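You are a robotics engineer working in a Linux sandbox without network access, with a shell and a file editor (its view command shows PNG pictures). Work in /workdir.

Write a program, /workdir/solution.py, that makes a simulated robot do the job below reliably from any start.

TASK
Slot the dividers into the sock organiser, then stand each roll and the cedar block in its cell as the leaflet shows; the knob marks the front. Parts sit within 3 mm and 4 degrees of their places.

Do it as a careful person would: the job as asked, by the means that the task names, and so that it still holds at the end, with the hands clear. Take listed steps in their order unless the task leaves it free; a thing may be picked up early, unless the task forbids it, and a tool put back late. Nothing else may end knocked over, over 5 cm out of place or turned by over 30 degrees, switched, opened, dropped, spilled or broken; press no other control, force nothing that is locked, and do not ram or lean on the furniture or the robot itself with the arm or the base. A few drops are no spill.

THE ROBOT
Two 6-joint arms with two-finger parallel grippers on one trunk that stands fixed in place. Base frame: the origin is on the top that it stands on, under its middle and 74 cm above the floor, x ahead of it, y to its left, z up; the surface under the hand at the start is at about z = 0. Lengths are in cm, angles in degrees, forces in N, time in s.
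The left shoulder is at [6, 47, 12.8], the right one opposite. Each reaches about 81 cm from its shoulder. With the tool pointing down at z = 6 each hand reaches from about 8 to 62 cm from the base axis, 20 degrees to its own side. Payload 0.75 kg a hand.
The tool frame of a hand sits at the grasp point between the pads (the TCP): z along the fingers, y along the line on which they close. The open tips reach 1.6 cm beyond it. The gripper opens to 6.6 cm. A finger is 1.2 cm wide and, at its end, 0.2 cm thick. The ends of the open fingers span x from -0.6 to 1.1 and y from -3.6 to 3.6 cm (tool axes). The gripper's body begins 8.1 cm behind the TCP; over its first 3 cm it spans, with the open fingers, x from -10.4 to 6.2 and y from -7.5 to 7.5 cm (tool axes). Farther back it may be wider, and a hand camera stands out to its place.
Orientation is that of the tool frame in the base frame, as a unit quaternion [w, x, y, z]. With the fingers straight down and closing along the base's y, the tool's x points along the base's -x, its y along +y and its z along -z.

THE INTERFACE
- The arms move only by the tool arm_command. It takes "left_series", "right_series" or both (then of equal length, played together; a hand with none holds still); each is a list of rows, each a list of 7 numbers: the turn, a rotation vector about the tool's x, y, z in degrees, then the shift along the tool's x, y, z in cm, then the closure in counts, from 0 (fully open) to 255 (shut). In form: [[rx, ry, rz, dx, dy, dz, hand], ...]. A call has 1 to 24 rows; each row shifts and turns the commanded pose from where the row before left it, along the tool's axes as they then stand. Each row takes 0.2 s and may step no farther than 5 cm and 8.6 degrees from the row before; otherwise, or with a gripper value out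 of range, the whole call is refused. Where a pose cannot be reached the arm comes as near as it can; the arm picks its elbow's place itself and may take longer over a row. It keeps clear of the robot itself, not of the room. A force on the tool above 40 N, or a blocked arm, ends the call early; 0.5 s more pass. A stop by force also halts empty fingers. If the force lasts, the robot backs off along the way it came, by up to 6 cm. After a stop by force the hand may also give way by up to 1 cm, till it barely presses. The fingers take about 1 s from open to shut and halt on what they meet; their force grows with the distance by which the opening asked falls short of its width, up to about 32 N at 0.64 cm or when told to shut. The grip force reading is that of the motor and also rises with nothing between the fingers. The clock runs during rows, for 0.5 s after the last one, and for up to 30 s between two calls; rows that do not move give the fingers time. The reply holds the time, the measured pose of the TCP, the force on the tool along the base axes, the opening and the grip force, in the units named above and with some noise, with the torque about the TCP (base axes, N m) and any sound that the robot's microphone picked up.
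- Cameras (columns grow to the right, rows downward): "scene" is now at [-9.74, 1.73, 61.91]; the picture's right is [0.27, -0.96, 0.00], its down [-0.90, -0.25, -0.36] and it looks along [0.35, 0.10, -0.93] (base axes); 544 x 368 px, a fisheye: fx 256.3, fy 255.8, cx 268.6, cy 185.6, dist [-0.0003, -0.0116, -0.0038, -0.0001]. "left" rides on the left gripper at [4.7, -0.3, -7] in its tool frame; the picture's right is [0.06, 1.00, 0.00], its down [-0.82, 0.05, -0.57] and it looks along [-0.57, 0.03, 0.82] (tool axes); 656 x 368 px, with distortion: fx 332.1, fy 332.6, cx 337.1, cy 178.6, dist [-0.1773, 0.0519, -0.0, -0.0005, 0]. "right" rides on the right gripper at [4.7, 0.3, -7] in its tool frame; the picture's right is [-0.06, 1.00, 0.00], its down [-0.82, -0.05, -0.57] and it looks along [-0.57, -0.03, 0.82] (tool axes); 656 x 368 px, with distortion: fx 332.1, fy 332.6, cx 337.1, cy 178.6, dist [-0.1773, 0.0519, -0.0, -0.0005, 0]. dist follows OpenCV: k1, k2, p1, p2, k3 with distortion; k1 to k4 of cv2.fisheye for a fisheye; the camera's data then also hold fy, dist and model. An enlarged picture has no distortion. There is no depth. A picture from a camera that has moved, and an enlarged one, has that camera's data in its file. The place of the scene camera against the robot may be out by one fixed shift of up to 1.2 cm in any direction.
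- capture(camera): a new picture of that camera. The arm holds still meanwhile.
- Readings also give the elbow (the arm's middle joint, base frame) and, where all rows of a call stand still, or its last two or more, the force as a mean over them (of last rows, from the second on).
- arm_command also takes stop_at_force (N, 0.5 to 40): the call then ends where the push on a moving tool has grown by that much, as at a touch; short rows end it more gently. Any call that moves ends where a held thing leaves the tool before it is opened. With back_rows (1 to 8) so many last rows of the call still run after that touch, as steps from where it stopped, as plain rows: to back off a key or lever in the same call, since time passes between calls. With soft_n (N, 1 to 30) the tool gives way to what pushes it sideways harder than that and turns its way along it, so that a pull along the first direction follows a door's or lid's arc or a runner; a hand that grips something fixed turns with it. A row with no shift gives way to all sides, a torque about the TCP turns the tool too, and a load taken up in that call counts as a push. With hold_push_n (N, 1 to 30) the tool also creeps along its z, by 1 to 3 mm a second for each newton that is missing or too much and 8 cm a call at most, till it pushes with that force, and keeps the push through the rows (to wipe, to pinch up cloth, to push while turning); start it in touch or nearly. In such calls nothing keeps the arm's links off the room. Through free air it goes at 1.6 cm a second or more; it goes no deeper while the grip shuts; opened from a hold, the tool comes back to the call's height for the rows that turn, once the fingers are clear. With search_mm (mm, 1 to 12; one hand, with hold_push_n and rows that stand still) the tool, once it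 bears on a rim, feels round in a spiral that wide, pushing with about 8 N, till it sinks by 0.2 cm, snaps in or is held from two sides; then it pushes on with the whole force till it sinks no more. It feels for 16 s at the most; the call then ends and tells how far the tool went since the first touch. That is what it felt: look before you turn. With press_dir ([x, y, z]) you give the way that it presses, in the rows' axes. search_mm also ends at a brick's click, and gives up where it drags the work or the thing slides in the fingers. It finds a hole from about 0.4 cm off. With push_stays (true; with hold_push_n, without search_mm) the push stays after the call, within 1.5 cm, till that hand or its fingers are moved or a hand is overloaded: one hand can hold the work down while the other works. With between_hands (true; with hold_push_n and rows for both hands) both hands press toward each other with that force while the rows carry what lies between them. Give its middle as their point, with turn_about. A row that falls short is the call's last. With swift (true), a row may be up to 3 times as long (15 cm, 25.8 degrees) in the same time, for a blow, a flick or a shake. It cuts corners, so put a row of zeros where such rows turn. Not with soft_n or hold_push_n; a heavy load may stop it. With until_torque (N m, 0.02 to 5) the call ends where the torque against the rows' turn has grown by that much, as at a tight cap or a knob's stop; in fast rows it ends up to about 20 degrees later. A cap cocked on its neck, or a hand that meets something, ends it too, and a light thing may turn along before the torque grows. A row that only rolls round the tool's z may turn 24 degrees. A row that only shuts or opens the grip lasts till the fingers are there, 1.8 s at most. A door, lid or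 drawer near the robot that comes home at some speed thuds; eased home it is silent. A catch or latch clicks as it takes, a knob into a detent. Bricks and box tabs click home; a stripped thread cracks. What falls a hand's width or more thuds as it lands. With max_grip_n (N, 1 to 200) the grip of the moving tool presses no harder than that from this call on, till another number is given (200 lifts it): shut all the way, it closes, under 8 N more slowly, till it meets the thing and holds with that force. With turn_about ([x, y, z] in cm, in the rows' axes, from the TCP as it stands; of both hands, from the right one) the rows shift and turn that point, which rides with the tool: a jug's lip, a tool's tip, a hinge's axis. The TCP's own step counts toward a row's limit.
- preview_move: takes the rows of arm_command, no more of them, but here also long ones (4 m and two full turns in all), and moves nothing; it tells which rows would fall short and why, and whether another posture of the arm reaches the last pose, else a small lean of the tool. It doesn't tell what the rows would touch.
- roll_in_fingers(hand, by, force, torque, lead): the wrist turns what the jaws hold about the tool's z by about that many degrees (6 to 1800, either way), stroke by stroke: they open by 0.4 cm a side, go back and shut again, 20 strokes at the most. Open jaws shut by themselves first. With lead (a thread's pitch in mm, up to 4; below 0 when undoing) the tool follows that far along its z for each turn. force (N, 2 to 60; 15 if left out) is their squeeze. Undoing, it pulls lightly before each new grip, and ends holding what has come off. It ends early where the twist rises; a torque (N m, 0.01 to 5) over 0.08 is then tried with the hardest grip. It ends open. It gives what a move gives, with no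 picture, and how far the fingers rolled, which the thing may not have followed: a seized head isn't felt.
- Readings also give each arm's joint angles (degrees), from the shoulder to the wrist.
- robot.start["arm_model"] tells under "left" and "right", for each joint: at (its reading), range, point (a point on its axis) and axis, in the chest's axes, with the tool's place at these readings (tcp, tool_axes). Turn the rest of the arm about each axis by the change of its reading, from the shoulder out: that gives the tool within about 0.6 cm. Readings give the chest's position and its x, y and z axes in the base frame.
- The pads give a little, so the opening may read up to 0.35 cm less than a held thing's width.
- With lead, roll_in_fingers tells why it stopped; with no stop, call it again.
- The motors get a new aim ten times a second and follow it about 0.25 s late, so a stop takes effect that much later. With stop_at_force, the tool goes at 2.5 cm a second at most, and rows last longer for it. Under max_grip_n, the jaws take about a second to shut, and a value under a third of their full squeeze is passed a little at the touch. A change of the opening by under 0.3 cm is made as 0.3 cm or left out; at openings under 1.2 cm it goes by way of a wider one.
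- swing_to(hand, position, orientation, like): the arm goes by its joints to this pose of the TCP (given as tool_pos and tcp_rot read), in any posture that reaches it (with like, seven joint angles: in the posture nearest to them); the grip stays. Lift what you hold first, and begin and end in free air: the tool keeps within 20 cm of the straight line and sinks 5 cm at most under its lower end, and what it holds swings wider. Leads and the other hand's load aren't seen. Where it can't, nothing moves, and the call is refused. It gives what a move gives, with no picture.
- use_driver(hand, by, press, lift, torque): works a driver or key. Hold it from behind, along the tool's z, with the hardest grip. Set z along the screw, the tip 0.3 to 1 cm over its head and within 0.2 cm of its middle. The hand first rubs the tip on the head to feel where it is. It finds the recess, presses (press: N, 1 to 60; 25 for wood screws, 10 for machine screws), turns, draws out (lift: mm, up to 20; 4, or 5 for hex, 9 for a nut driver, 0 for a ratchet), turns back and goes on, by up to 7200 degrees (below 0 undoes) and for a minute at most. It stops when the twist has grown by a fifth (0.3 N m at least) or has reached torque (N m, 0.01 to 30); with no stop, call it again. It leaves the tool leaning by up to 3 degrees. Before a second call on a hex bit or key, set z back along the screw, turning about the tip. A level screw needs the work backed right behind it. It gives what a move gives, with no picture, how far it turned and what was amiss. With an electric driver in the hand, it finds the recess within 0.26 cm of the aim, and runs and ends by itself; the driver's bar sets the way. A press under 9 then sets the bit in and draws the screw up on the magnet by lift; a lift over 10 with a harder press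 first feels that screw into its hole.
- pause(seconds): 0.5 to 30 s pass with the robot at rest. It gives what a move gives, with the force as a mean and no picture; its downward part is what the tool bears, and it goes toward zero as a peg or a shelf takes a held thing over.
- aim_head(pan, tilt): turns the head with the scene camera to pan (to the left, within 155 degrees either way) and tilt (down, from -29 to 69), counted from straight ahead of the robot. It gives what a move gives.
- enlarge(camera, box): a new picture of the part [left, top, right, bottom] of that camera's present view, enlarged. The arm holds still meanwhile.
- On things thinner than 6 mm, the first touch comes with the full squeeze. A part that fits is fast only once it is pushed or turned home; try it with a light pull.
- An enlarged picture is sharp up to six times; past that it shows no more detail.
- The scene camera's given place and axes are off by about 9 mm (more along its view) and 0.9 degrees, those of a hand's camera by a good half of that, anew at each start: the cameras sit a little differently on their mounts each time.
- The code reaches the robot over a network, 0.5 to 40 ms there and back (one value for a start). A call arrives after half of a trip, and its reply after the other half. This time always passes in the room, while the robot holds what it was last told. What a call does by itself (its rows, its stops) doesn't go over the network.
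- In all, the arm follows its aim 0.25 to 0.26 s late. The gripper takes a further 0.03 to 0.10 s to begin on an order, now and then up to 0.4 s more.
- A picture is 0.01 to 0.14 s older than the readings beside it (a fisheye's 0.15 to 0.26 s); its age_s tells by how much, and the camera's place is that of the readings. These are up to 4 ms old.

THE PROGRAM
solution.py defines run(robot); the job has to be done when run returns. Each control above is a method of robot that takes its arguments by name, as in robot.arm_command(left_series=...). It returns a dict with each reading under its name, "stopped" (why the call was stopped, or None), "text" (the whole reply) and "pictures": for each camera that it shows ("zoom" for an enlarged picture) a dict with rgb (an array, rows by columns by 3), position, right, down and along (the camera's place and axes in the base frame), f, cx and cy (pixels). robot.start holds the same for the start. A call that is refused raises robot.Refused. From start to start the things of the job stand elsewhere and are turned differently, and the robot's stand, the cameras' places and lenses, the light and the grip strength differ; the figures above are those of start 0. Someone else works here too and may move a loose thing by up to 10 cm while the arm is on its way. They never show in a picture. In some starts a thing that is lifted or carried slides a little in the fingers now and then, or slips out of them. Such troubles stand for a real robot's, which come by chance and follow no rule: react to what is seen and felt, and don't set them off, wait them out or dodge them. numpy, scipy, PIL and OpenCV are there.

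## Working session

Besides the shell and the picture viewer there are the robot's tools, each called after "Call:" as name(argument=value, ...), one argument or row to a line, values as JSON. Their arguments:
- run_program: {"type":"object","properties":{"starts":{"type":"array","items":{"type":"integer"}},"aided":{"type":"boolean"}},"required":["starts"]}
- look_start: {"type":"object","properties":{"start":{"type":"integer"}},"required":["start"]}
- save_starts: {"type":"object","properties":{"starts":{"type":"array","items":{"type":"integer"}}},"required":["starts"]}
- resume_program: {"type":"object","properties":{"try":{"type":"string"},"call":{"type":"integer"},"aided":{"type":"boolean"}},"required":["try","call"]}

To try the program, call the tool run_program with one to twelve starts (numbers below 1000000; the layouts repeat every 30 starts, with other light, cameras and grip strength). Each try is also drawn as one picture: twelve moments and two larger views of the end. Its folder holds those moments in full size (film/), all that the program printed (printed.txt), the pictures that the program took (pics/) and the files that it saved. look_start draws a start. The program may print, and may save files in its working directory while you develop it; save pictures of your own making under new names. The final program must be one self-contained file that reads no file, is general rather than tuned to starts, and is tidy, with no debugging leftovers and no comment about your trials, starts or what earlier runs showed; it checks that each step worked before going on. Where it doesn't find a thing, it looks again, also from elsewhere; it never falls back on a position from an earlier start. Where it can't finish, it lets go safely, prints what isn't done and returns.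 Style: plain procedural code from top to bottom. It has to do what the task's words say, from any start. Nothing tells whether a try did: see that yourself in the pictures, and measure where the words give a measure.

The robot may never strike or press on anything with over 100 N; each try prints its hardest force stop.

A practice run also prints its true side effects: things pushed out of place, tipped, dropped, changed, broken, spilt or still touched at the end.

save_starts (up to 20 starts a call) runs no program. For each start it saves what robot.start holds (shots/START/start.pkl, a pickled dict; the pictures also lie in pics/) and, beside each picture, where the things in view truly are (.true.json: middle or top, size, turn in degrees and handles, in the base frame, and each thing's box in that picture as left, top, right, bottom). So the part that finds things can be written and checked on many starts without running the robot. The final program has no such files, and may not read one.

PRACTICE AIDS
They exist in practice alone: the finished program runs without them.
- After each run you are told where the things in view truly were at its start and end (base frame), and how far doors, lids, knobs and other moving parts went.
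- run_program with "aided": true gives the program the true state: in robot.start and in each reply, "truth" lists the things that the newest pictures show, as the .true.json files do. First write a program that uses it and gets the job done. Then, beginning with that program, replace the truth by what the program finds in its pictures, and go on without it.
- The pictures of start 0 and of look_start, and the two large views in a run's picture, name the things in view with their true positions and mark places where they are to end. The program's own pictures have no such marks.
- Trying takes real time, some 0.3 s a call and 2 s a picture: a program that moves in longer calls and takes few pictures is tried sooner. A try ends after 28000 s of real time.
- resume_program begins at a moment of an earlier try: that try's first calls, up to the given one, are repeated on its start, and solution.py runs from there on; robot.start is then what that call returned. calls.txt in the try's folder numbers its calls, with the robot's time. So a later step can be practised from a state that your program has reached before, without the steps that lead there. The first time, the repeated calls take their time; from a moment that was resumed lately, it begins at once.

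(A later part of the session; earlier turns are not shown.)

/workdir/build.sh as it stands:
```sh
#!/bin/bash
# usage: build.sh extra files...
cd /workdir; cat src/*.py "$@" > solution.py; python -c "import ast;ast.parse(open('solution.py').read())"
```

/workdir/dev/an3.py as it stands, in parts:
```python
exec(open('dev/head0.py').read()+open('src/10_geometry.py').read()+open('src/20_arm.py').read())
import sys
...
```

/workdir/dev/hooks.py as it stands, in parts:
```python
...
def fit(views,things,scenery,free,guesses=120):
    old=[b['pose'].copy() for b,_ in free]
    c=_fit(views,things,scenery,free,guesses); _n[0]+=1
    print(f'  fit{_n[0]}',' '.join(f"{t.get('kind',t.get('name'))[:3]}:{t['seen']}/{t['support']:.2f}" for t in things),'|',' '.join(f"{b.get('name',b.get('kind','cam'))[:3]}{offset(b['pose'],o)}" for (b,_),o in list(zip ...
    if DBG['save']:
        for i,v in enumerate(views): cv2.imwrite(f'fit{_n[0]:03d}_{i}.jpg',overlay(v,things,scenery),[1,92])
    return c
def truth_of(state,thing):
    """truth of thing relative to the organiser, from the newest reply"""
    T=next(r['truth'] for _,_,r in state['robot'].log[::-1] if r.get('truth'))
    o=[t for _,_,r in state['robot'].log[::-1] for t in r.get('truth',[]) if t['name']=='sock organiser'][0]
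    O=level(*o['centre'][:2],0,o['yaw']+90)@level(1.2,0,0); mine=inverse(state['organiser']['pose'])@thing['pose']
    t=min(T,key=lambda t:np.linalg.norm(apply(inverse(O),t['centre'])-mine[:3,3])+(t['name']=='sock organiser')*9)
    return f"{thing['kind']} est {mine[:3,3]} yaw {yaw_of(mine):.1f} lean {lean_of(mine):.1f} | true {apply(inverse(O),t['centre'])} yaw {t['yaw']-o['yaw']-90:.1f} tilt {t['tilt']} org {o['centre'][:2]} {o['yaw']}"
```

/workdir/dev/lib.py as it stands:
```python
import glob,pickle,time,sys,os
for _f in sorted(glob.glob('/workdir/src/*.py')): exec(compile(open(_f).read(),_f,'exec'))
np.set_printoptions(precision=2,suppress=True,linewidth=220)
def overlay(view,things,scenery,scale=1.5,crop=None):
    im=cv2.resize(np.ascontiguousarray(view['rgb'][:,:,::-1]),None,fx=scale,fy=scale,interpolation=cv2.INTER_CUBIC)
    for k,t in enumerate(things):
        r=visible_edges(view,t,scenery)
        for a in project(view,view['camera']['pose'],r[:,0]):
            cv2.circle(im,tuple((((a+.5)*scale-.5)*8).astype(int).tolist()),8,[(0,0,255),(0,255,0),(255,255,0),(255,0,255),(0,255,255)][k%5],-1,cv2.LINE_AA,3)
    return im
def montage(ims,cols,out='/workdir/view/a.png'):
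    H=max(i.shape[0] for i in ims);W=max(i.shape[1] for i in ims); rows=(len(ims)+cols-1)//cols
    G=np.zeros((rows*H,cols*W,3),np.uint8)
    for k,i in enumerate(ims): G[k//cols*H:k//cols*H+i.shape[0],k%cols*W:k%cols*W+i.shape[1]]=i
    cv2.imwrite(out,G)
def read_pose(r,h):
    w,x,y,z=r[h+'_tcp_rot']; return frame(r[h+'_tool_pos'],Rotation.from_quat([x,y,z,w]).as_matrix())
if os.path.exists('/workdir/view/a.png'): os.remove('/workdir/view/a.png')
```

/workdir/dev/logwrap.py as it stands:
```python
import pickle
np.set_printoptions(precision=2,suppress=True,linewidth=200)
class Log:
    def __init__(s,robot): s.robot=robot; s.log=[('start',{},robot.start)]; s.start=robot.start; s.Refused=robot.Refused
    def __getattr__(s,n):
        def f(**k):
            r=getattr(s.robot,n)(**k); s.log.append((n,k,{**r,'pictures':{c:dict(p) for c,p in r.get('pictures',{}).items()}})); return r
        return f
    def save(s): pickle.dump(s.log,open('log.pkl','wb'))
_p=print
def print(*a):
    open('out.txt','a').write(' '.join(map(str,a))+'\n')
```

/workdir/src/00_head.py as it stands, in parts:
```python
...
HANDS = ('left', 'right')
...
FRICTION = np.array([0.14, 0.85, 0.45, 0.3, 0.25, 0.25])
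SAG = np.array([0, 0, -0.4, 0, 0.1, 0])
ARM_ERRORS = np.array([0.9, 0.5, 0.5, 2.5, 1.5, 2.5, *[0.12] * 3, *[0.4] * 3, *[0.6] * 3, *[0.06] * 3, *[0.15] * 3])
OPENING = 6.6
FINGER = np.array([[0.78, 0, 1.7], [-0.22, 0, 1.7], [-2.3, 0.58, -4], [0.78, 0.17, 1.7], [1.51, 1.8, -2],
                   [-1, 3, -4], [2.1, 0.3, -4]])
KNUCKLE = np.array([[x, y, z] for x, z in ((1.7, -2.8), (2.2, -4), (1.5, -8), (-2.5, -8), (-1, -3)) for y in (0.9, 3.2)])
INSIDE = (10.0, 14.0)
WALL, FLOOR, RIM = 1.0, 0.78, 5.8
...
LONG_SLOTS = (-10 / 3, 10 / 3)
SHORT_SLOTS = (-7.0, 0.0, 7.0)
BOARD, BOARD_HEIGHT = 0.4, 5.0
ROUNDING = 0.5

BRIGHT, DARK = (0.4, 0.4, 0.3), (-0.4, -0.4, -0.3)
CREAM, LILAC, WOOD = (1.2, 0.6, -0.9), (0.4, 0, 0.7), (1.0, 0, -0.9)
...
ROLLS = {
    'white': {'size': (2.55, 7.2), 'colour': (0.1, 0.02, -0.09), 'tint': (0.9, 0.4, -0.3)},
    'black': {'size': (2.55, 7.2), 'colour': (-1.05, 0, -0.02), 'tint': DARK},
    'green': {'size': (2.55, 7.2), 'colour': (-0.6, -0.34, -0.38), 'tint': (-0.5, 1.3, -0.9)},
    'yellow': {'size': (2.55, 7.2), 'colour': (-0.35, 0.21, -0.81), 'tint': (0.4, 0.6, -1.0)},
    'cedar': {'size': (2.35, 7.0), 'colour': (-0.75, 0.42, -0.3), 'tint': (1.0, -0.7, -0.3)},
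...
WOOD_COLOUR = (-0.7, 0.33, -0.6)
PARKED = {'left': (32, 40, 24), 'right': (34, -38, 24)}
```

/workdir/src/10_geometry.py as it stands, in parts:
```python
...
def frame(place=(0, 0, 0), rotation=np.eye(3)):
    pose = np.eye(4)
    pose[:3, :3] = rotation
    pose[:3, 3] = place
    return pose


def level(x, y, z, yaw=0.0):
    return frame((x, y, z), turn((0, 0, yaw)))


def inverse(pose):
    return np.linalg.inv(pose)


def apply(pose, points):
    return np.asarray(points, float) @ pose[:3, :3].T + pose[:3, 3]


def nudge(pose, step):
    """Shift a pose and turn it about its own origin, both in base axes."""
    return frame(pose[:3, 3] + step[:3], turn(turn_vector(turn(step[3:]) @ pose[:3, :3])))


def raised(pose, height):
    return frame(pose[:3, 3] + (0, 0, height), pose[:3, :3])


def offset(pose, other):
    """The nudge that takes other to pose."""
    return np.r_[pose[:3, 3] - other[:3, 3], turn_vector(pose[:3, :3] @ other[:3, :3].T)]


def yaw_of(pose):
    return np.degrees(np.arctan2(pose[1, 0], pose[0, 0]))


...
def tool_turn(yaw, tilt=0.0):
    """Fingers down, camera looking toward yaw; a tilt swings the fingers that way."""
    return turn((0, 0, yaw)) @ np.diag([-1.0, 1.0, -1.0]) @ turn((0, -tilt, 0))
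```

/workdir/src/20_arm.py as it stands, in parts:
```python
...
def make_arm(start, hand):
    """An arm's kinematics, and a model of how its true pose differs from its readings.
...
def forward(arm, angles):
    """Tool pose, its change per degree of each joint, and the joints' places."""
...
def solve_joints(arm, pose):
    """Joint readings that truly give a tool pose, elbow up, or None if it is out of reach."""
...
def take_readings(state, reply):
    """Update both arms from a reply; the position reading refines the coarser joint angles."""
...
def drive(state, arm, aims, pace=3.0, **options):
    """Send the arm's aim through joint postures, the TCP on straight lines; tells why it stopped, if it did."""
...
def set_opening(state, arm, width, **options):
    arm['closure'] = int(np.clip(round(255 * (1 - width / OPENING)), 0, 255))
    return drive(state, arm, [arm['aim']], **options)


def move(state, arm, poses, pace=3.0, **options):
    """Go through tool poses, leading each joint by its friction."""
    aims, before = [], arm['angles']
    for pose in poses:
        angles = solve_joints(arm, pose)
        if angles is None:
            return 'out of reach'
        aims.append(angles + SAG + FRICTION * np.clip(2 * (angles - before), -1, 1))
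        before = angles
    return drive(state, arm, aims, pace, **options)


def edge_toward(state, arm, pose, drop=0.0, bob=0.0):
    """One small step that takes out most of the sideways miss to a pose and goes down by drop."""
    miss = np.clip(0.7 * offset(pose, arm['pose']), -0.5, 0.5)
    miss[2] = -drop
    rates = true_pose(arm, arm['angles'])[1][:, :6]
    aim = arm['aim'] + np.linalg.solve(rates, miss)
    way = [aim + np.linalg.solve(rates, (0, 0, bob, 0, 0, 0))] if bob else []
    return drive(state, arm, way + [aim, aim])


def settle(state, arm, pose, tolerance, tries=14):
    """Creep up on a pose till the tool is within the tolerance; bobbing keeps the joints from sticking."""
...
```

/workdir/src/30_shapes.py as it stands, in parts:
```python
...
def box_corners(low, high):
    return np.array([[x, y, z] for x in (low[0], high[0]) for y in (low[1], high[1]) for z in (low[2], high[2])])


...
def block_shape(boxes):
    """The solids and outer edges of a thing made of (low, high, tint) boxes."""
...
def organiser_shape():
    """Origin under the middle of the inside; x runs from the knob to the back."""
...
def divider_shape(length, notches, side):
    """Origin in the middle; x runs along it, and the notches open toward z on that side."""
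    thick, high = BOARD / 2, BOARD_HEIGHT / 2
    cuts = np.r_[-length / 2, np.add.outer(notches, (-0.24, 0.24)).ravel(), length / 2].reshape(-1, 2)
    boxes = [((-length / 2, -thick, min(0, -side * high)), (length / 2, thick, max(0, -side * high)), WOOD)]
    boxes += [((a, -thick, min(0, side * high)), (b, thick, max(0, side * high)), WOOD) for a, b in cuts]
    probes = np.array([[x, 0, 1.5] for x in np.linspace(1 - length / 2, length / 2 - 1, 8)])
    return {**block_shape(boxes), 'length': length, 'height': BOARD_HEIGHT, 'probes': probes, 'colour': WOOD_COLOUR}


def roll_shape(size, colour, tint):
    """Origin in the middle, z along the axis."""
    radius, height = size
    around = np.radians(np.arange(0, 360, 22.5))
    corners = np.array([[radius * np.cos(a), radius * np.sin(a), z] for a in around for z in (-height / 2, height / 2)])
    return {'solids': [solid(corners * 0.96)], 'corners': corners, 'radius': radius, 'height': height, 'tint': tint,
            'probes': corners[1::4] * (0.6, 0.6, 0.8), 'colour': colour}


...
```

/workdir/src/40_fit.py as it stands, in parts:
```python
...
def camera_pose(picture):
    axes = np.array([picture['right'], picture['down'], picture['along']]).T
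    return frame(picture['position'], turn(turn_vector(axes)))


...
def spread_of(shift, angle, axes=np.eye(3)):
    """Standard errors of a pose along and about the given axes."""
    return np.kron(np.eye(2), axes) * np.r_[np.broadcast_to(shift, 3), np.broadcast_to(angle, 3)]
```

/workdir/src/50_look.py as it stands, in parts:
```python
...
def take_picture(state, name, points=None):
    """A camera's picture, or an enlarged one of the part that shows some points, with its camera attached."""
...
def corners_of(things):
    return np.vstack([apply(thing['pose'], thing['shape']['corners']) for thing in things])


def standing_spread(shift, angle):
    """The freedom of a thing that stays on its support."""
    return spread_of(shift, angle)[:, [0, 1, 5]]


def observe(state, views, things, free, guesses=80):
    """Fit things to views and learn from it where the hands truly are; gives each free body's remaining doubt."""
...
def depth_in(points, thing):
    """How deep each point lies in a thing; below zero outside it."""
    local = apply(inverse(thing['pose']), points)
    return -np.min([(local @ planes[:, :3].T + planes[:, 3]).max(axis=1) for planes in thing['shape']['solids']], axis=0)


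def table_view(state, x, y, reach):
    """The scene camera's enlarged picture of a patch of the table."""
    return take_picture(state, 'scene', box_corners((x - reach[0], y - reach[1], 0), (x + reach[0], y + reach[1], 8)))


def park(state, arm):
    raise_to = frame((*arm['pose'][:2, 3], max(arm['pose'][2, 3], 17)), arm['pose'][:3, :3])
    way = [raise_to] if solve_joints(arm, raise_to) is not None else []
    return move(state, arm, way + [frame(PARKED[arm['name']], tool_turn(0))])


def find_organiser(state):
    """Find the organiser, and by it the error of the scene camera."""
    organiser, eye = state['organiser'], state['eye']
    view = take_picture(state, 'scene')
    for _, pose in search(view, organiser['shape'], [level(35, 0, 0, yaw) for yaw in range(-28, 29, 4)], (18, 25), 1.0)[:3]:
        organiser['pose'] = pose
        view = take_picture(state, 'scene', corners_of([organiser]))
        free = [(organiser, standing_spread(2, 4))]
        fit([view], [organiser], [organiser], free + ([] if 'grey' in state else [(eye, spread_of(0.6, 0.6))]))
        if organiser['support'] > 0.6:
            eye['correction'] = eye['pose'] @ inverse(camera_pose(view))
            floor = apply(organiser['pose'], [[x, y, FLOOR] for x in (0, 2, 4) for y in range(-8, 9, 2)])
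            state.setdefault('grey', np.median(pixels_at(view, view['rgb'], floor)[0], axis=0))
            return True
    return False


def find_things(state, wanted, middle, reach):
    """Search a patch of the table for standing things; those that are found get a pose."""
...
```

```bash
cd /workdir && python - <<'E'
import re
p='src/00_head.py'; s=open(p).read()
s=s.replace("OPENING = 6.6\n","OPENING = 6.6\nTIP = np.array([0.28, 0, 1.7])\n")
s=s.replace("ROUNDING = 0.5\n","ROUNDING = 0.5\nCLEAR = 10.2\n")
open(p,'w').write(s)
p='src/20_arm.py'; s=open(p).read()
old=s[s.index("def move(state"):s.index("def edge_toward")]
new='''def move(state, arm, poses, pace=3.0):
    """Go through tool poses, leading each joint by its friction; where they end shows how the aim has drifted."""
    aims, before = [], arm['angles']
    for pose in poses:
        angles = solve_joints(arm, pose)
        if angles is None:
            return 'out of reach'
        sense, before = np.clip(2 * (angles - before), -1, 1), angles
        aims.append(angles + SAG + FRICTION * sense)
    stopped = drive(state, arm, aims + aims[-1:], pace)
    if not stopped:
        arm['aim'] = arm['aim'] + 0.4 * sense ** 2 * np.clip(arm['angles'] - before, -1, 1)
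    return stopped


'''
s=s.replace(old,new)
s+='''def lower(state, arm, pose, step, press=0.7):
    """Go down to a pose in steps, keeping over it; ends early where the aim has gone so far beyond a touch."""
    lag = 0.0
    for _ in range(30):
        height = arm['pose'][2, 3]
        drop = min(step, height - pose[2, 3] + 0.05)
        if drop < 0.13 or lag > press or edge_toward(state, arm, pose, drop):
            break
        lag = max(0, lag + drop - height + arm['pose'][2, 3])


def lift(state, arm, height):
    """Go straight up; the joints' friction is turned round first, so that the tool doesn't swerve."""
    return move(state, arm, [raised(arm['pose'], share) for share in (0.4, height / 2, height)], 1.5)


def lifted(pose, points):
    """A tool pose, raised till some points that ride with it clear all that stands on the table."""
    return raised(pose, max(0, CLEAR - apply(pose, points)[:, 2].min()))


def travel(state, arm, pose):
    """Up, over everything, and down to a pose."""
    held = arm['held']
    points = apply(held['grip'], held['shape']['corners']) if held else [TIP]
    way = [high for high in (lifted(arm['pose'], points), lifted(pose, points)) if solve_joints(arm, high) is not None]
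    return move(state, arm, way + [pose])


def park(state, arm):
    pose = frame(PARKED[arm['name']], tool_turn(0))
    if np.linalg.norm(offset(pose, arm['pose'])[:3]) > 3:
        travel(state, arm, pose)


'''
open(p,'w').write(s)
p='src/50_look.py'; s=open(p).read()
s=s.replace(s[s.index("def park("):s.index("def find_organiser")],'')
open(p,'w').write(s)
E
cat > src/60_plan.py <<'E'
# ---------------------------------------------------------------- planning

def hand_points(width):
    """Points on the fingers, the gripper's body and its camera."""
    share = np.linspace(0, 0.5, 4)[:, None, None, None]
    parts = [(share * part[:, None] + (1 - share) * part).reshape(-1, 3) for part in (FINGER, KNUCKLE)]
    finger = np.vstack(parts) + (0, width / 2, 0)
    body = np.mgrid[-10.4:6.2:9j, -7.5:7.5:7j, -8.1:-8.1:1j].reshape(3, -1).T
    return np.vstack([finger, finger * (1, -1, 1), body, box_corners((3, -3, -9), (8.3, 3, -5.4))])


def clearance(state, points, apart_from):
    """How far points keep from the table, the things on it and what stands behind the organiser."""
    behind = apply(inverse(state['backdrop']), points)
    gaps = [points[:, 2].min(), (0.3 * behind[:, 2] - behind[:, 0]).min()]
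    for thing in state['things']:
        if 'pose' in thing and thing is not apart_from:
            corners = corners_of([thing])
            near = ((points > corners.min(axis=0) - 2) & (points < corners.max(axis=0) + 2)).all(axis=1)
            gaps.append(-depth_in(points[near], thing).max(initial=-2))
    return min(gaps)


def grips_of(thing):
    """Tool poses in a thing's frame, each with its cost, the cheapest first."""
    if thing['kind'] in ROLLS:
        spots, tilts = [(0, 0, thing['shape']['height'] / 2 - 1.75)], range(-45, 46, 5)
    else:
        alongs = (-10, -3.5, 3.5, 10) if thing['kind'] == 'long' else (-6, -0.8, 0, 0.8, 6)
        spots, tilts = [(along, 0, 0.3) for along in alongs], range(-30, 31, 5)
    grips = [((tilt / 12) ** 2 + (spot[0] / 4) ** 2, frame(spot, tool_turn(0, tilt)) @ frame(-TIP))
             for spot in spots for tilt in tilts]
    return sorted(grips, key=lambda grip: grip[0])


def postures(state, arm, thing, pose, grip, width):
    """The ways to have a grip on a thing at a pose: cost, the pose with the thing turned alike, and the wrist's roll."""
    load, points, found = apply(inverse(grip), thing['shape']['corners']), hand_points(width), []
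    for yaw in range(0, 360, 15 if thing['kind'] in ROLLS else 180):
        turned = pose @ level(0, 0, 0, yaw)
        tool = turned @ grip
        high = solve_joints(arm, lifted(tool, load)) if tool[2, 2] < -0.6 and abs(tool[2, 1]) < 0.2 else None
        low = None if high is None else solve_joints(arm, tool)
        if low is None:
            continue
        elbow_out = max(abs(forward(arm, angles)[2][2, 1]) for angles in (low, high)) - abs(arm['points'][1, 1])
        gap = clearance(state, apply(tool, points), thing)
        if elbow_out < 3 and gap > 0.1:
            found.append(((low[5] / 70) ** 2 + (25 / high[2]) ** 4 + 0.4 / min(gap, 1.5), turned, low[5]))
    return found


def plan_transfer(state, thing, start, goal):
    """The cheapest way for one arm to take a thing from one pose to another."""
    best, shape = {'cost': np.inf}, thing['shape']
    for cost, grip in grips_of(thing):
        for arm in (state[hand] for hand in HANDS if cost + 1 < best['cost']):
            ends = postures(state, arm, thing, goal, grip, shape['release'])
            for first, begin, roll in postures(state, arm, thing, start, grip, shape['approach']) if ends else []:
                for second, end, later in ends:
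                    total = cost + first + second + ((later - roll) / 120) ** 2
                    if total < best['cost'] and (thing['kind'] in ROLLS or abs(later - roll) < 150):
                        best = {'cost': total, 'arm': arm, 'grip': grip, 'start': begin, 'goal': end}
    return best


def stopovers(state, thing):
    """Free places where one arm can leave a thing for the other."""
    if thing['kind'] in ROLLS:
        places = [level(-INSIDE[0] - 9, y, thing['shape']['height'] / 2) for y in (-6, 0, 6)]
    else:
        places = slots_of(thing['kind'])
    places = [state['organiser']['pose'] @ place for place in places]
    others = [other for other in state['things'][1:] if 'pose' in other and other['kind'] not in ('long', 'short') or
              'pose' in other and other['kind'] == thing['kind']]
    return [place for place in places
            if all(np.linalg.norm(other['pose'][:2, 3] - place[:2, 3]) > 6.5 for other in others)]


def slots_of(kind):
    height = FLOOR + BOARD_HEIGHT / 2
    if kind == 'long':
        return [level(x, 0, height, 90) for x in LONG_SLOTS[::-1]]
    return [level(0, y, height) for y in SHORT_SLOTS]


def plan_step(state, thing):
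    """The next transfer that brings a thing to its place, directly or by way of a stopover."""
    goal = state['organiser']['pose'] @ thing['place']
    best = plan_transfer(state, thing, thing['pose'], goal)
    for place in stopovers(state, thing) if best['cost'] > RELAY_COST + 3 else []:
        second = plan_transfer(state, thing, place, goal)
        first = plan_transfer(state, thing, thing['pose'], place) if second['cost'] < best['cost'] else second
        if first['cost'] + second['cost'] + RELAY_COST < best['cost']:
            best = {**first, 'cost': first['cost'] + second['cost'] + RELAY_COST}
    return best if 'arm' in best else None


E
python - <<'E'
p='/workdir/src/00_head.py'; s=open(p).read()
s=s.replace("CLEAR = 10.2\n","CLEAR = 10.2\nRELAY_COST = 6\n"); open(p,'w').write(s)
p='/workdir/src/30_shapes.py'; s=open(p).read()
s=s.replace("""    return {**block_shape(boxes), 'length': length, 'height': BOARD_HEIGHT, 'probes': probes, 'colour': WOOD_COLOUR}""",
"""    return {**block_shape(boxes), 'height': BOARD_HEIGHT, 'probes': probes, 'colour': WOOD_COLOUR,
            'width': BOARD, 'approach': 2.4, 'release': 1.6}""")
s=s.replace("""'probes': corners[1::4] * (0.6, 0.6, 0.8), 'colour': colour}""","""'probes': corners[1::4] * (0.6, 0.6, 0.8), 'colour': colour,
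            'width': 2 * radius, 'approach': OPENING, 'release': 2 * radius + 0.8}""")
open(p,'w').write(s)
E
cat > dev/plan1.py <<'E'
exec(open('dev/lib.py').read())
import json
LAY=[('green',-1,10.5),('yellow',-1,3.5),('black',0,10.5),('black',0,3.5),('white',1,10.5),('white',1,3.5),('cedar',-1,-3.5),('purple',0,-10.5),('red',1,-10.5)][::-1]
LAY=LAY[3:]+LAY[:3]
for i in map(int,sys.argv[1:]):
    s=pickle.load(open(f'shots/{i}/start.pkl','rb'))
    T=json.load(open(glob.glob(f'shots/{i}/pics/*scene.true.json')[0]))['things']
    o=[t for t in T if t['name']=='sock organiser'][0]; ox,oy=o['centre'][0]+1.2,o['centre'][1]
    state={h:make_arm(s,h) for h in HANDS}; take_readings(state,s)
    state['organiser']=org={'kind':'organiser','shape':organiser_shape(),'pose':level(ox,oy,0)}
    state['backdrop']=org['pose']@level(12.5,0,0)
    th=[{'kind':'long','shape':divider_shape(27.8,SHORT_SLOTS,1),'pose':level(ox+6-4*k,oy+33,2.9,-90),'place':slots_of('long')[k]} for k in range(2)]
    th+=[{'kind':'short','shape':divider_shape(19.8,LONG_SLOTS,-1),'pose':level(ox-2-4*k,oy+33,2.9,-90),'place':slots_of('short')[k]} for k in range(3)]
    pm=np.random.default_rng(i).permutation(9)
    for (k,r,y),j in zip(LAY,pm):
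        sh=roll_shape(**ROLLS[k]); th.append({'kind':k,'shape':sh,'pose':level(ox-2.2+8.2*(j//3-1),oy-31+8.2*(j%3-1),.4+sh['height']/2),'place':level(r*20/3,y,FLOOR+sh['height']/2)})
    state['things']=[org]+th
    print('start',i,ox,oy); t0=time.time()
    for t in th:
        out=f"{t['kind']:6} {t['pose'][:2,3].round()}"
        for _ in range(3):
            p=plan_step(state,t)
            if p is None: out+=' NONE'; t['pose']=org['pose']@t['place']; break
            g=p['grip']; out+=f" | {p['arm']['name'][0]} c{p['cost']:.1f} al{apply(g,TIP)[0]:.1f} ti{np.degrees(np.arctan2(g[0,2],-g[2,2])):.0f} yaw{yaw_of(p['start']):.0f}>{yaw_of(p['goal']):.0f} {p['goal'][:2,3].round()}"
            t['pose']=p['goal']
            if np.linalg.norm((org['pose']@t['place']-p['goal'])[:3,3])<.1: break
        print(out)
    print(time.time()-t0)
E
python dev/plan1.py 0 3 2 11
```

```text
start 0 32.7 2.0
long   [39. 35.] | l c3.0 al-3.5 ti-5 yaw-90>-90 [36.  2.]
long   [35. 35.] | l c2.5 al3.5 ti0 yaw-90>-90 [29.  2.]
short  [31. 35.] | l c6.7 al6.0 ti-5 yaw-90>180 [33. -5.]
short  [27. 35.] | l c3.0 al0.0 ti-5 yaw-90>0 [33.  2.]
short  [23. 35.] | l c3.5 al0.0 ti-15 yaw-90>0 [33.  9.]
white  [ 31. -29.] | r c7.2 al0.0 ti25 yaw75>45 [39.  6.]
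white  [ 31. -21.] | r c8.1 al0.0 ti0 yaw45>75 [14. -4.] | l c1.6 al0.0 ti0 yaw-90>-75 [39. 12.]
black  [ 22. -21.] | r c3.1 al0.0 ti15 yaw75>45 [33.  6.]
black  [ 39. -37.] | r c8.5 al0.0 ti30 yaw15>45 [33. 12.]
yellow [ 31. -37.] | r c3.2 al0.0 ti10 yaw15>15 [26.  6.]
green  [ 39. -21.] | r c8.6 al0.0 ti0 yaw75>90 [14.  2.] | l c1.5 al0.0 ti-5 yaw-60>-30 [26. 12.]
red    [ 39. -29.] | r c1.5 al0.0 ti0 yaw75>75 [39. -8.]
purple [ 22. -37.] | r c1.9 al0.0 ti-10 yaw-15>45 [33. -8.]
cedar  [ 22. -29.] | r c1.6 al0.0 ti-5 yaw45>30 [26. -2.]
20.392730474472046
start 3 37.7 2.0
long   [44. 35.] | l c3.2 al-3.5 ti0 yaw-90>-90 [41.  2.]
long   [40. 35.] | l c2.9 al-3.5 ti-5 yaw-90>-90 [34.  2.]
short  [36. 35.] | l c10.3 al-6.0 ti15 yaw90>0 [38. -5.]
short  [32. 35.] | l c3.4 al0.0 ti0 yaw-90>0 [38.  2.]
short  [28. 35.] | l c2.5 al0.0 ti-5 yaw-90>0 [38.  9.]
white  [ 44. -29.] | r c8.3 al0.0 ti30 yaw0>45 [44.  6.]
white  [ 27. -37.] | r c8.3 al0.0 ti0 yaw30>75 [19.  2.] | l c1.7 al0.0 ti0 yaw-75>-75 [44. 12.]
black  [ 27. -21.] | r c4.1 al0.0 ti20 yaw45>45 [38.  6.]
black  [ 27. -29.] | r c7.7 al0.0 ti0 yaw45>75 [19.  2.] | l c1.1 al0.0 ti0 yaw-60>-45 [38. 12.]
yellow [ 36. -29.] | r c7.1 al0.0 ti20 yaw15>15 [31.  6.]
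green  [ 44. -37.] | r c8.6 al0.0 ti0 yaw0>75 [19.  2.] | l c1.5 al0.0 ti-5 yaw-60>-30 [31. 12.]
red    [ 36. -21.] | r c1.3 al0.0 ti5 yaw45>75 [44. -8.]
purple [ 36. -37.] | r c0.8 al0.0 ti0 yaw15>45 [38. -8.]
cedar  [ 44. -21.] | r c2.3 al0.0 ti0 yaw75>30 [31. -2.]
26.3310968875885
start 2 37.7 -8.0
long   [44. 25.] | l c8.6 al-3.5 ti25 yaw-90>-90 [41. -8.]
long   [40. 25.] | l c4.8 al-3.5 ti15 yaw-90>-90 [34. -8.]
short  [36. 25.] | l c12.9 al0.0 ti10 yaw-90>0 [38. -1.] | r c2.1 al0.0 ti5 yaw0>0 [ 38. -15.]
short  [32. 25.] | l c12.8 al0.0 ti10 yaw-90>0 [38. -1.] | r c2.3 al0.0 ti5 yaw0>0 [38. -8.]
short  [28. 25.] | l c4.2 al0.0 ti10 yaw-90>0 [38. -1.]
white  [ 27. -31.] | r c3.1 al0.0 ti10 yaw75>75 [44. -4.]
white  [ 44. -39.] | r c5.6 al0.0 ti25 yaw0>45 [44.  2.]
black  [ 44. -47.] | r c1.2 al0.0 ti5 yaw0>45 [38. -4.]
black  [ 36. -31.] | r c3.0 al0.0 ti15 yaw45>45 [38.  2.]
yellow [ 44. -31.] | r c2.1 al0.0 ti5 yaw0>15 [31. -4.]
green  [ 36. -47.] | r c2.6 al0.0 ti5 yaw-15>15 [31.  2.]
red    [ 36. -39.] | r c1.2 al0.0 ti0 yaw30>75 [ 44. -18.]
purple [ 27. -47.] | r c0.8 al0.0 ti0 yaw0>45 [ 38. -18.]
cedar  [ 27. -39.] | r c1.4 al0.0 ti-5 yaw15>30 [ 31. -12.]
12.460506916046143
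start 11 37.7 -3.0
long   [44. 30.] | l c4.3 al-3.5 ti10 yaw-90>-90 [41. -3.]
long   [40. 30.] | l c2.8 al-3.5 ti0 yaw-90>-90 [34. -3.]
short  [36. 30.] | l c14.8 al-6.0 ti5 yaw-90>0 [38. -3.] | r c1.8 al0.0 ti0 yaw0>0 [ 38. -10.]
short  [32. 30.] | l c6.9 al-6.0 ti5 yaw-90>0 [38. -3.]
short  [28. 30.] | l c2.5 al0.0 ti0 yaw-90>0 [38.  4.]
white  [ 36. -26.] | r c4.1 al0.0 ti20 yaw30>45 [44.  0.]
white  [ 44. -42.] | r c9.0 al0.0 ti0 yaw0>75 [19.  3.] | l c1.9 al0.0 ti5 yaw-75>-75 [44.  8.]
black  [ 27. -34.] | r c2.9 al0.0 ti10 yaw75>45 [38.  0.]
black  [ 44. -26.] | r c6.0 al0.0 ti25 yaw15>45 [38.  8.]
yellow [ 36. -42.] | r c1.9 al0.0 ti0 yaw0>30 [31.  0.]
green  [ 36. -34.] | r c8.1 al0.0 ti0 yaw30>75 [19.  3.] | l c1.5 al0.0 ti-5 yaw-60>-30 [31.  8.]
red    [ 27. -26.] | r c1.2 al0.0 ti0 yaw60>75 [ 44. -14.]
purple [ 44. -34.] | r c1.1 al0.0 ti5 yaw0>45 [ 38. -14.]
cedar  [ 27. -42.] | r c1.5 al0.0 ti-5 yaw0>30 [31. -6.]
17.879847288131714
```

```bash
cd /workdir && cat > src/70_act.py <<'E'
# ---------------------------------------------------------------- picking and placing

def neighbours(state, pose, reach):
    return [thing for thing in state['things'] if 'pose' in thing and thing.get('carrier') not in (state['left'], state['right'])
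            and np.linalg.norm(thing['pose'][:2, 3] - pose[:2, 3]) < reach + 12 * (thing is state['organiser'])]


def grip_spread(arm, doubt, swing):
    """The freedom of a held thing: it slides along the pads and swings about the fingertips."""
    spread = spread_of(np.array([0.3, 0.08, 0.3]) * doubt, (1.5 * doubt, swing, 0.5 * doubt), arm['pose'][:3, :3])
    lever = arm['held']['pose'][:3, 3] - apply(arm['pose'], TIP)
    spread[:3, 3:] = np.radians(np.cross(spread[3:, 3:].T, lever)).T
    return spread


def look(state, arm, thing, spread):
    """Measure a thing and what lies round it with the hand's and the scene camera; tells whether it was there."""
    organiser = state['organiser']
    around = [other for other in neighbours(state, thing['pose'], 13) if other is not thing]
    free = [(thing, spread)]
    for other in around:
        if other is organiser:
            free.append((other, standing_spread(0.1, 0.2)))
        elif other.get('carrier') is None:
            free.append((other, standing_spread(0.15, 0.3)))
    views = [take_picture(state, arm['name']), take_picture(state, 'scene', corners_of([thing] + around))]
    observe(state, views, [thing] + around, free)
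    return thing['support'] > 0.4


def pick(state, arm, thing, grip):
    set_opening(state, arm, thing['shape']['approach'])
    travel(state, arm, raised(thing['pose'] @ grip, 5))
    if not look(state, arm, thing, standing_spread(0.3, 0.6)):
        return False
    tool = thing['pose'] @ grip
    settle(state, arm, raised(tool, 3), (0.15, 0.15, 0.4, 0.6, 0.6, 0.6))
    lower(state, arm, tool, 1.0)
    print('at grasp', offset(arm['pose'], tool))
    set_opening(state, arm, 0)
    print('width', arm['width'], offset(arm['pose'], tool))
    grip = inverse(arm['pose']) @ thing['pose']
    grip[1, 3] = 0
    thing.update(carrier=arm, grip=grip)
    arm['held'] = thing
    lift(state, arm, 4)
    return True


def put(state, arm, thing, place):
    organiser = state['organiser']

    def tool(height):
        return raised(organiser['pose'] @ place, height) @ inverse(thing['grip'])

    def miss():
        return offset(inverse(organiser['pose']) @ thing['pose'], place)

    gates = {'long': [5.0], 'short': [5.0, 2.5]}.get(thing['kind'], [5.0])
    travel(state, arm, nudge(tool(7), np.array([thing['kind'] == 'short', 0, 0, 0, 0, 0])))
    look(state, arm, thing, grip_spread(arm, 1, 2))
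    print('above', miss())
    for gate in gates:
        for attempt in range(5):
            fine = (0.06, 0.06, 0.25, 0.3, 0.3, 0.25) if thing['kind'] not in ROLLS else (0.2, 0.2, 0.4, 1, 1, 3)
            n = len(state['robot'].log)
            settle(state, arm, tool(gate + 0.6), fine)
            look(state, arm, thing, grip_spread(arm, 0.3, 0.7))
            print('hover', gate, len(state['robot'].log) - n, miss())
            if thing['kind'] in ROLLS:
                break
            settle(state, arm, tool(gate + 0.6), fine)
            before = thing['grip']
            lower(state, arm, tool(gate - 1.3), 0.4)
            print('free', miss())
            look(state, arm, thing, grip_spread(arm, 0.4, 3))
            print('entered', miss(), 'slip', offset(thing['grip'], before))
            if (inverse(organiser['pose'] @ place) @ thing['pose'] @ np.c_[thing['shape']['corners'], np.ones(len(thing['shape']['corners']))].T)[2].max() < 2.5 + gate - 0.7:
                break
            lift(state, arm, 2.2)
            look(state, arm, thing, grip_spread(arm, 0.3, 1))
        else:
            return False
    if thing['kind'] in ROLLS:
        lower(state, arm, tool(0.6), 1.5)
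        settle(state, arm, tool(0.5), (0.08, 0.08, 0.3, 0.7, 0.7, 3))
    lower(state, arm, tool(-0.1), 0.6)
    print('down', miss())
    set_opening(state, arm, thing['shape']['release'])
    thing.update(carrier=None, pose=organiser['pose'] @ place)
    arm['held'] = None
    lift(state, arm, 5)
    look(state, arm, thing, spread_of(0.15, 0.5))
    print('left', miss())
    thing['carrier'] = organiser
    return True


E
cat > dev/exp6.py <<'E'
LAY=[('white',1,3.5),('white',1,10.5),('black',0,3.5),('black',0,10.5),('yellow',-1,3.5),('green',-1,10.5),('cedar',-1,-3.5),('purple',0,-10.5),('red',1,-10.5)]
def setup(robot):
    state={'robot':robot,'eye':{'correction':np.eye(4)}}
    for h in HANDS: state[h]=make_arm(robot.start,h)
    take_readings(state,robot.start)
    state['organiser']=org={'kind':'organiser','shape':organiser_shape()}
    state['things']=[org]+[{'kind':'long','shape':divider_shape(27.8,SHORT_SLOTS,1),'place':p} for p in slots_of('long')]+[{'kind':'short','shape':divider_shape(19.8,LONG_SLOTS,-1),'place':p} for p in slots_of('short')]
    state['things']+=[{'kind':k,'shape':roll_shape(**ROLLS[k]),'place':level(r*20/3,y,FLOOR+ROLLS[k]['size'][1]/2)} for k,r,y in LAY]
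    for h in HANDS: park(state,state[h])
    take_readings(state,robot.aim_head(pan=0,tilt=58)); robot.pause(seconds=0.5)
    find_organiser(state); state['backdrop']=org['pose']@level(12.5,0,0)
    find_things(state,state['things'][1:6],(34,30),(18,14))
    find_things(state,state['things'][6:],(34,-32),(18,18))
    table_view(state,52,-12,(8,24))
    return state
def calibrate(state,arm):
    org=state['organiser']; side=1 if arm['name']=='left' else -1
    for i,(x,y,z,yaw,tilt) in enumerate(((-5,9,20,-40,5),(2,12,20,-100,0))):
        print(move(state,arm,[org['pose']@frame((x,y*side,z),tool_turn(yaw*side,tilt))]))
        take_readings(state,state['robot'].pause(seconds=.5)); v=take_picture(state,arm['name'])
        if i==0:
            arm['camera']['pose']=arm['pose']@inverse(forward(arm,arm['angles'])[0])@camera_pose(v)
            fit([v],[arm],[],[(arm['camera'],spread_of(.4,.3))]); arm['mount']=inverse(arm['pose'])@arm['camera']['pose']
        observe(state,[v],[org],[],200)
    park(state,arm)
def run(robot):
    robot=Log(robot)
    try:
        state=setup(robot); org=state['organiser']
        for h in HANDS[::-1]: calibrate(state,state[h])
        for t in state['things'][1:]:
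            for _ in range(2):
                p=plan_step(state,t); arm=p['arm']; g=p['grip']
                print('=====',len(robot.log),t['kind'],f"{arm['name'][0]} c{p['cost']:.1f} al{apply(g,TIP)[0]:.1f} ti{np.degrees(np.arctan2(g[0,2],-g[2,2])):.0f} yaw{yaw_of(p['start']):.0f}>{yaw_of(p['goal']):.0f} {p['goal'][:2,3].round()}")
                park(state,state['left' if arm['name']=='right' else 'right'])
                t['pose']=p['start']; place=inverse(org['pose'])@p['goal']
                if not pick(state,arm,t,g): print('pick failed'); return
                if not put(state,arm,t,place): print('put failed'); return
                print(truth_of(state,t))
                if np.linalg.norm((place-t['place'])[:3,3])<.5: break
                t['carrier']=None
        for h in HANDS: park(state,state[h])
        take_picture(state,'scene',corners_of([org]))
    finally: robot.save()
E
sed -i "s/thing.get('carrier') not in (state\['left'\], state\['right'\])/'angles' not in (thing.get('carrier') or ())/" src/70_act.py
./build.sh dev/logwrap.py dev/hooks.py dev/exp6.py
```

```text
(no output)
```

Call:
run_program(
  starts=[0],
  aided=true,
)

```text
start 0: the program ran to its end; ended at 514 s after 469 calls; force stops 0; side effects: none; picture: runs/016_start0/film.png
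truly, at the start (base frame, cm): sock organiser middle [31.5, 2.0, 4.4], turned -90.0 degrees; long divider middle [37.8, 33.8, 2.9], turned -90.0 degrees; long divider middle [33.8, 33.8, 2.9], turned -90.0 degrees; short divider middle [29.8, 33.8, 2.9], turned -90.0 degrees; short divider middle [25.8, 33.9, 2.9], turned -90.0 degrees; short divider middle [21.8, 33.9, 2.9], turned -90.0 degrees; sock roll middle [30.5, -37.2, 4.0], turned -90.0 degrees; sock roll middle [38.7, -20.8, 4.0], turned -90.0 degrees; sock roll middle [22.3, -29.0, 4.0], turned -90.0 degrees; sock roll middle [38.7, -37.2, 4.0], turned -90.0 degrees; sock roll middle [38.7, -29.0, 4.0], turned -90.0 degrees; sock roll middle [22.3, -37.2, 4.0], turned -90.0 degrees; rolled tie middle [30.5, -20.8, 4.2], turned -90.0 degrees; rolled tie middle [22.3, -20.8, 4.2], turned -90.0 degrees; cedar block middle [30.5, -29.0, 3.9], turned -90.0 degrees; sock tray middle [30.5, -29.0, 0.6], turned -90.0 degrees
truly, at the end (base frame, cm): sock organiser middle [31.5, 2.0, 4.4], turned -90.0 degrees; long divider middle [29.4, 2.0, 3.3], turned -90.0 degrees; long divider middle [36.1, 2.0, 3.3], turned -90.0 degrees; short divider middle [32.7, 2.0, 3.3], turned 0.0 degrees; short divider middle [32.8, 9.0, 3.3], turned 0.0 degrees; short divider middle [32.7, -5.0, 3.3], turned 180.0 degrees; sock roll middle [39.5, 5.7, 4.4], turned -75.0 degrees; sock roll middle [39.4, 12.4, 4.4], turned -60.0 degrees; sock roll middle [22.3, -29.0, 4.0], turned -90.0 degrees; sock roll middle [38.7, -37.2, 4.0], turned -90.0 degrees; sock roll middle [38.7, -29.0, 4.0], turned -90.0 degrees; sock roll middle [22.3, -37.2, 4.0], turned -90.0 degrees; rolled tie middle [30.5, -20.8, 4.2], turned -90.0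 degrees; rolled tie middle [22.3, -20.8, 4.2], turned -90.0 degrees; cedar block middle [30.5, -29.0, 3.9], turned -90.0 degrees; sock tray middle [30.5, -29.0, 0.6], turned -90.0 degrees
truly, parts that move: socket bar switch turns from -6 (shut) to 6 (open) degrees: -6 at the start, -6 to -6 on the way, -6 at the end
```

```bash
cd /workdir; grep -v '^  fit' runs/016_start0/out.txt | cut -c1-170; tail -4 runs/016_start0/out.txt
```

```text
None
None
None
None
===== 25 long l c2.7 al-3.5 ti-5 yaw-89>-89 [35.  2.]
at grasp [-0.06 -0.04 -0.1  -0.07  0.1  -0.09]
width 0.27 [-0.07 -0.02 -0.12  0.    0.05  0.24]
above [ 0.04 -0.03  7.27 -0.25 -0.07  0.17]
hover 5.0 5 [ 0.04  0.03  5.58 -0.07  0.08  0.09]
free [-0.05  0.03  3.4   0.18 -0.16 -0.07]
entered [-0.07 -0.01  3.39  0.14 -0.23  0.02] slip [-0.01  0.01 -0.01 -0.03 -0.02 -0.09]
down [-0.01 -0.02 -0.01 -0.06  0.05  0.06]
left [ 0.01 -0.   -0.03  0.03 -0.19  0.05]
long est [ 3.35 -0.    3.25] yaw -90.0 lean 0.2 | true [3.4 0.  3.3] yaw -90.0 tilt 0 org [31.5, 2.0] -90.0
===== 67 long l c2.4 al3.5 ti0 yaw-89>-89 [29.  2.]
at grasp [-0.13 -0.    0.01  0.2   0.36  0.06]
width 0.27 [-0.11  0.05 -0.01  0.35  0.3   0.14]
above [ 0.1   0.1   7.09  0.18  0.28 -0.02]
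hover 5.0 5 [-0.06 -0.07  5.53  0.    0.25 -0.03]
free [-0.02  0.11  3.99 -0.12 -0.   -0.1 ]
entered [-0.04  0.07  3.97 -0.22  0.01 -0.03] slip [-0.   -0.    0.03 -0.04 -0.16 -0.09]
down [-0.09  0.11  1.17  0.14  0.07  0.09]
left [-0.    0.09 -0.01  0.08 -0.15  0.14]
long est [-3.34  0.09  3.27] yaw -89.9 lean 0.2 | true [-3.3  0.1  3.3] yaw -90.0 tilt 0 org [31.5, 2.0] -90.0
===== 112 short l c5.8 al0.0 ti-15 yaw-90>-179 [32. -5.]
at grasp [ 0.02  0.04 -0.18  0.08 -0.1   0.13]
width 0.3 [ 0.01  0.03 -0.21  0.26 -0.3   0.38]
above [ 1.22  0.06  6.38  0.18 -0.24 -0.29]
hover 5.0 11 [-0.05 -0.02  5.69  0.54  0.02  0.1 ]
free [-0.02  0.04  3.57 -0.01 -0.17 -0.05]
entered [0.01 0.07 3.61 0.27 0.38 0.19] slip [-0.   -0.    0.    0.25 -0.58 -0.12]
hover 2.5 4 [ 0.03  0.02  3.03  0.12  0.05 -0.16]
free [-0.   -0.11  2.26 -0.64 -0.37  0.41]
entered [ 0.01 -0.07  2.28 -0.58 -0.27  0.47] slip [ 0.   -0.   -0.01  0.02 -0.04 -0.02]
hover 2.5 13 [ 0.    0.02  3.1   0.04 -0.02  0.14]
free [-0.02 -0.1   1.13  0.02  0.11 -0.13]
entered [ 0.03 -0.08  1.18  0.05  0.32 -0.03] slip [ 0.   -0.   -0.01  0.05 -0.08 -0.02]
down [ 0.07 -0.05  0.12 -0.32 -0.69 -0.36]
left [ 0.01  0.02  0.02 -0.01 -0.   -0.41]
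short est [ 0.01 -6.98  3.3 ] yaw 179.6 lean 0.0 | true [ 0.  -7.1  3.3] yaw 179.0 tilt 1 org [31.5, 2.0] -90.0
===== 197 short l c3.1 al0.0 ti-5 yaw-89>1 [32.  2.]
at grasp [-0.02  0.04 -0.01 -0.04 -0.17 -0.01]
width 0.27 [-0.1   0.02 -0.14  0.15  0.07  0.02]
above [ 1.2   0.02  7.14 -0.27  0.29 -0.14]
hover 5.0 16 [-0.01 -0.09  5.28 -0.2  -0.    0.13]
free [ 0.01 -0.23  4.69 -0.46 -0.44 -0.12]
entered [ 0.03 -0.2   4.65 -0.45 -1.36 -0.13] slip [ 0.01 -0.    0.   -0.04 -0.96  0.01]
hover 5.0 9 [ 0.01 -0.04  5.48 -0.11  0.04  0.  ]
free [ 0.03  0.07  3.53  0.27  0.01 -0.07]
entered [ 0.01  0.04  3.52  0.26 -0.11 -0.06] slip [ 0.   -0.   -0.01 -0.01 -0.1   0.01]
hover 2.5 7 [ 0.01 -0.05  3.12 -0.2   0.03 -0.01]
free [ 0.03  0.07  1.27 -0.18  0.04 -0.13]
entered [ 0.08  0.07  1.26 -0.15 -0.15 -0.04] slip [ 0.   -0.   -0.01 -0.   -0.21 -0.03]
down [ 0.07 -0.06 -0.01 -0.32 -0.06  0.05]
left [-0.02 -0.06  0.02  0.02 -0.01 -0.05]
short est [-0.02 -0.06  3.3 ] yaw -0.1 lean 0.0 | true [-0.1  0.   3.3] yaw 0.0 tilt 0 org [31.5, 2.0] -90.0
===== 283 short l c2.5 al0.0 ti-5 yaw-90>1 [32.  9.]
at grasp [-0.06 -0.08 -0.07  0.19  0.31 -0.1 ]
width 0.27 [-0.01 -0.12 -0.09  0.04  0.14 -0.12]
above [ 1.36 -0.05  6.79 -0.11  0.93 -0.06]
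hover 5.0 6 [-0.08  0.04  5.46  0.26  0.   -0.04]
free [ 0.05 -0.11  5.46 -0.42 -0.38 -0.1 ]
entered [ 0.01 -0.11  5.48 -0.32 -0.75 -0.08] slip [ 0.02  0.01 -0.01 -0.13 -0.36  0.02]
hover 5.0 7 [ 0.   -0.05  5.6  -0.14 -0.1  -0.19]
free [ 0.03 -0.12  3.72 -0.11  0.1  -0.1 ]
entered [ 0.01 -0.11  3.73 -0.1   0.12 -0.08] slip [ 0.01  0.   -0.01 -0.04  0.02  0.01]
hover 2.5 4 [-0.04 -0.01  3.05 -0.03  0.07  0.18]
free [ 0.04 -0.04  1.11 -0.07 -0.14  0.05]
entered [-0.07 -0.08  1.17 -0.04  0.24 -0.  ] slip [ 0.01  0.01 -0.05 -0.11  0.34  0.02]
down [-0.01 -0.05  0.14 -0.39 -0.24 -0.09]
left [-0.   -0.06  0.1   0.24  0.02 -0.11]
short est [-0.    6.94  3.38] yaw -0.1 lean 0.2 | true [0.1 7.  3.3] yaw 0.0 tilt 0 org [31.5, 2.0] -90.0
===== 352 white r c4.3 al0.0 ti20 yaw30>46 [39.  6.]
at grasp [ 0.01 -0.02 -0.09 -0.03  0.12  0.11]
width 4.92 [ 0.02  0.04 -0.11 -0.12 -0.08 -0.16]
above [ 0.09 -0.23  6.35 -1.47  0.63  0.04]
hover 5.0 3 [ 0.01 -0.24  5.56 -0.97  0.43 -0.09]
down [ 0.12  0.16  0.2   0.46 -0.44  0.09]
left [ 0.06  0.08 -0.17 -0.06  0.03 -0.  ]
white est [6.72 3.58 4.21] yaw 45.0 lean 0.1 | true [6.8 3.7 4.4] yaw -75.0 tilt 0 org [31.5, 2.0] -90.0
===== 391 white r c8.5 al0.0 ti0 yaw75>91 [13. -4.]
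at grasp [-0.11 -0.   -0.1  -0.08  0.04  0.2 ]
width 4.92 [-0.14 -0.02 -0.16 -0.04  0.11  0.14]
above [ 0.18  0.03  6.66  0.22 -0.3   0.02]
hover 5.0 3 [ 0.18  0.06  5.85  0.31 -0.28  0.  ]
down [ 0.07  0.19 -0.11  0.7  -0.18  0.12]
left [ 0.07  0.09 -0.07  0.09 -0.07 -0.01]
white est [-18.93  -5.91   3.53] yaw 90.0 lean 0.1 | true [-18.9  -5.7   3.6] yaw -74.0 tilt 0 org [31.5, 2.0] -90.0
===== 425 white l c1.5 al0.0 ti0 yaw-89>-74 [38. 13.]
at grasp [ 0.12  0.05  1.06 -0.55 -0.35  0.01]
width 4.92 [ 0.07  0.12  1.05 -0.33 -0.21  0.03]
above [ 0.03  0.45  7.74 -0.96 -0.03  0.45]
hover 5.0 5 [ 0.05  0.01  5.36  0.26 -0.01 -0.07]
down [-0.02 -0.21  0.23 -0.57 -0.3  -0.15]
left [-0.02 -0.11 -0.1   0.11 -0.06  0.01]
white est [ 6.65 10.39  4.28] yaw -75.0 lean 0.1 | true [ 6.7 10.4  4.4] yaw -60.0 tilt 0 org [31.5, 2.0] -90.0
===== 465 black r c2.8 al0.0 ti15 yaw15>46 [32.  6.]
pick failed
white est [ 6.65 10.39  4.28] yaw -75.0 lean 0.1 | true [ 6.7 10.4  4.4] yaw -60.0 tilt 0 org [31.5, 2.0] -90.0
===== 465 black r c2.8 al0.0 ti15 yaw15>46 [32.  6.]
  fit62 bla:79/0.39 gre:84/0.28 ced:54/0.74 | rig[ 0.02  0.    0.01  0.   -0.   -0.  ] bla[ 0.18 -0.12  0.    0.    0.   -0.  ] gre[ 0.01 -0.01  0.    0.    0.    0.  ]
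pick failed
```

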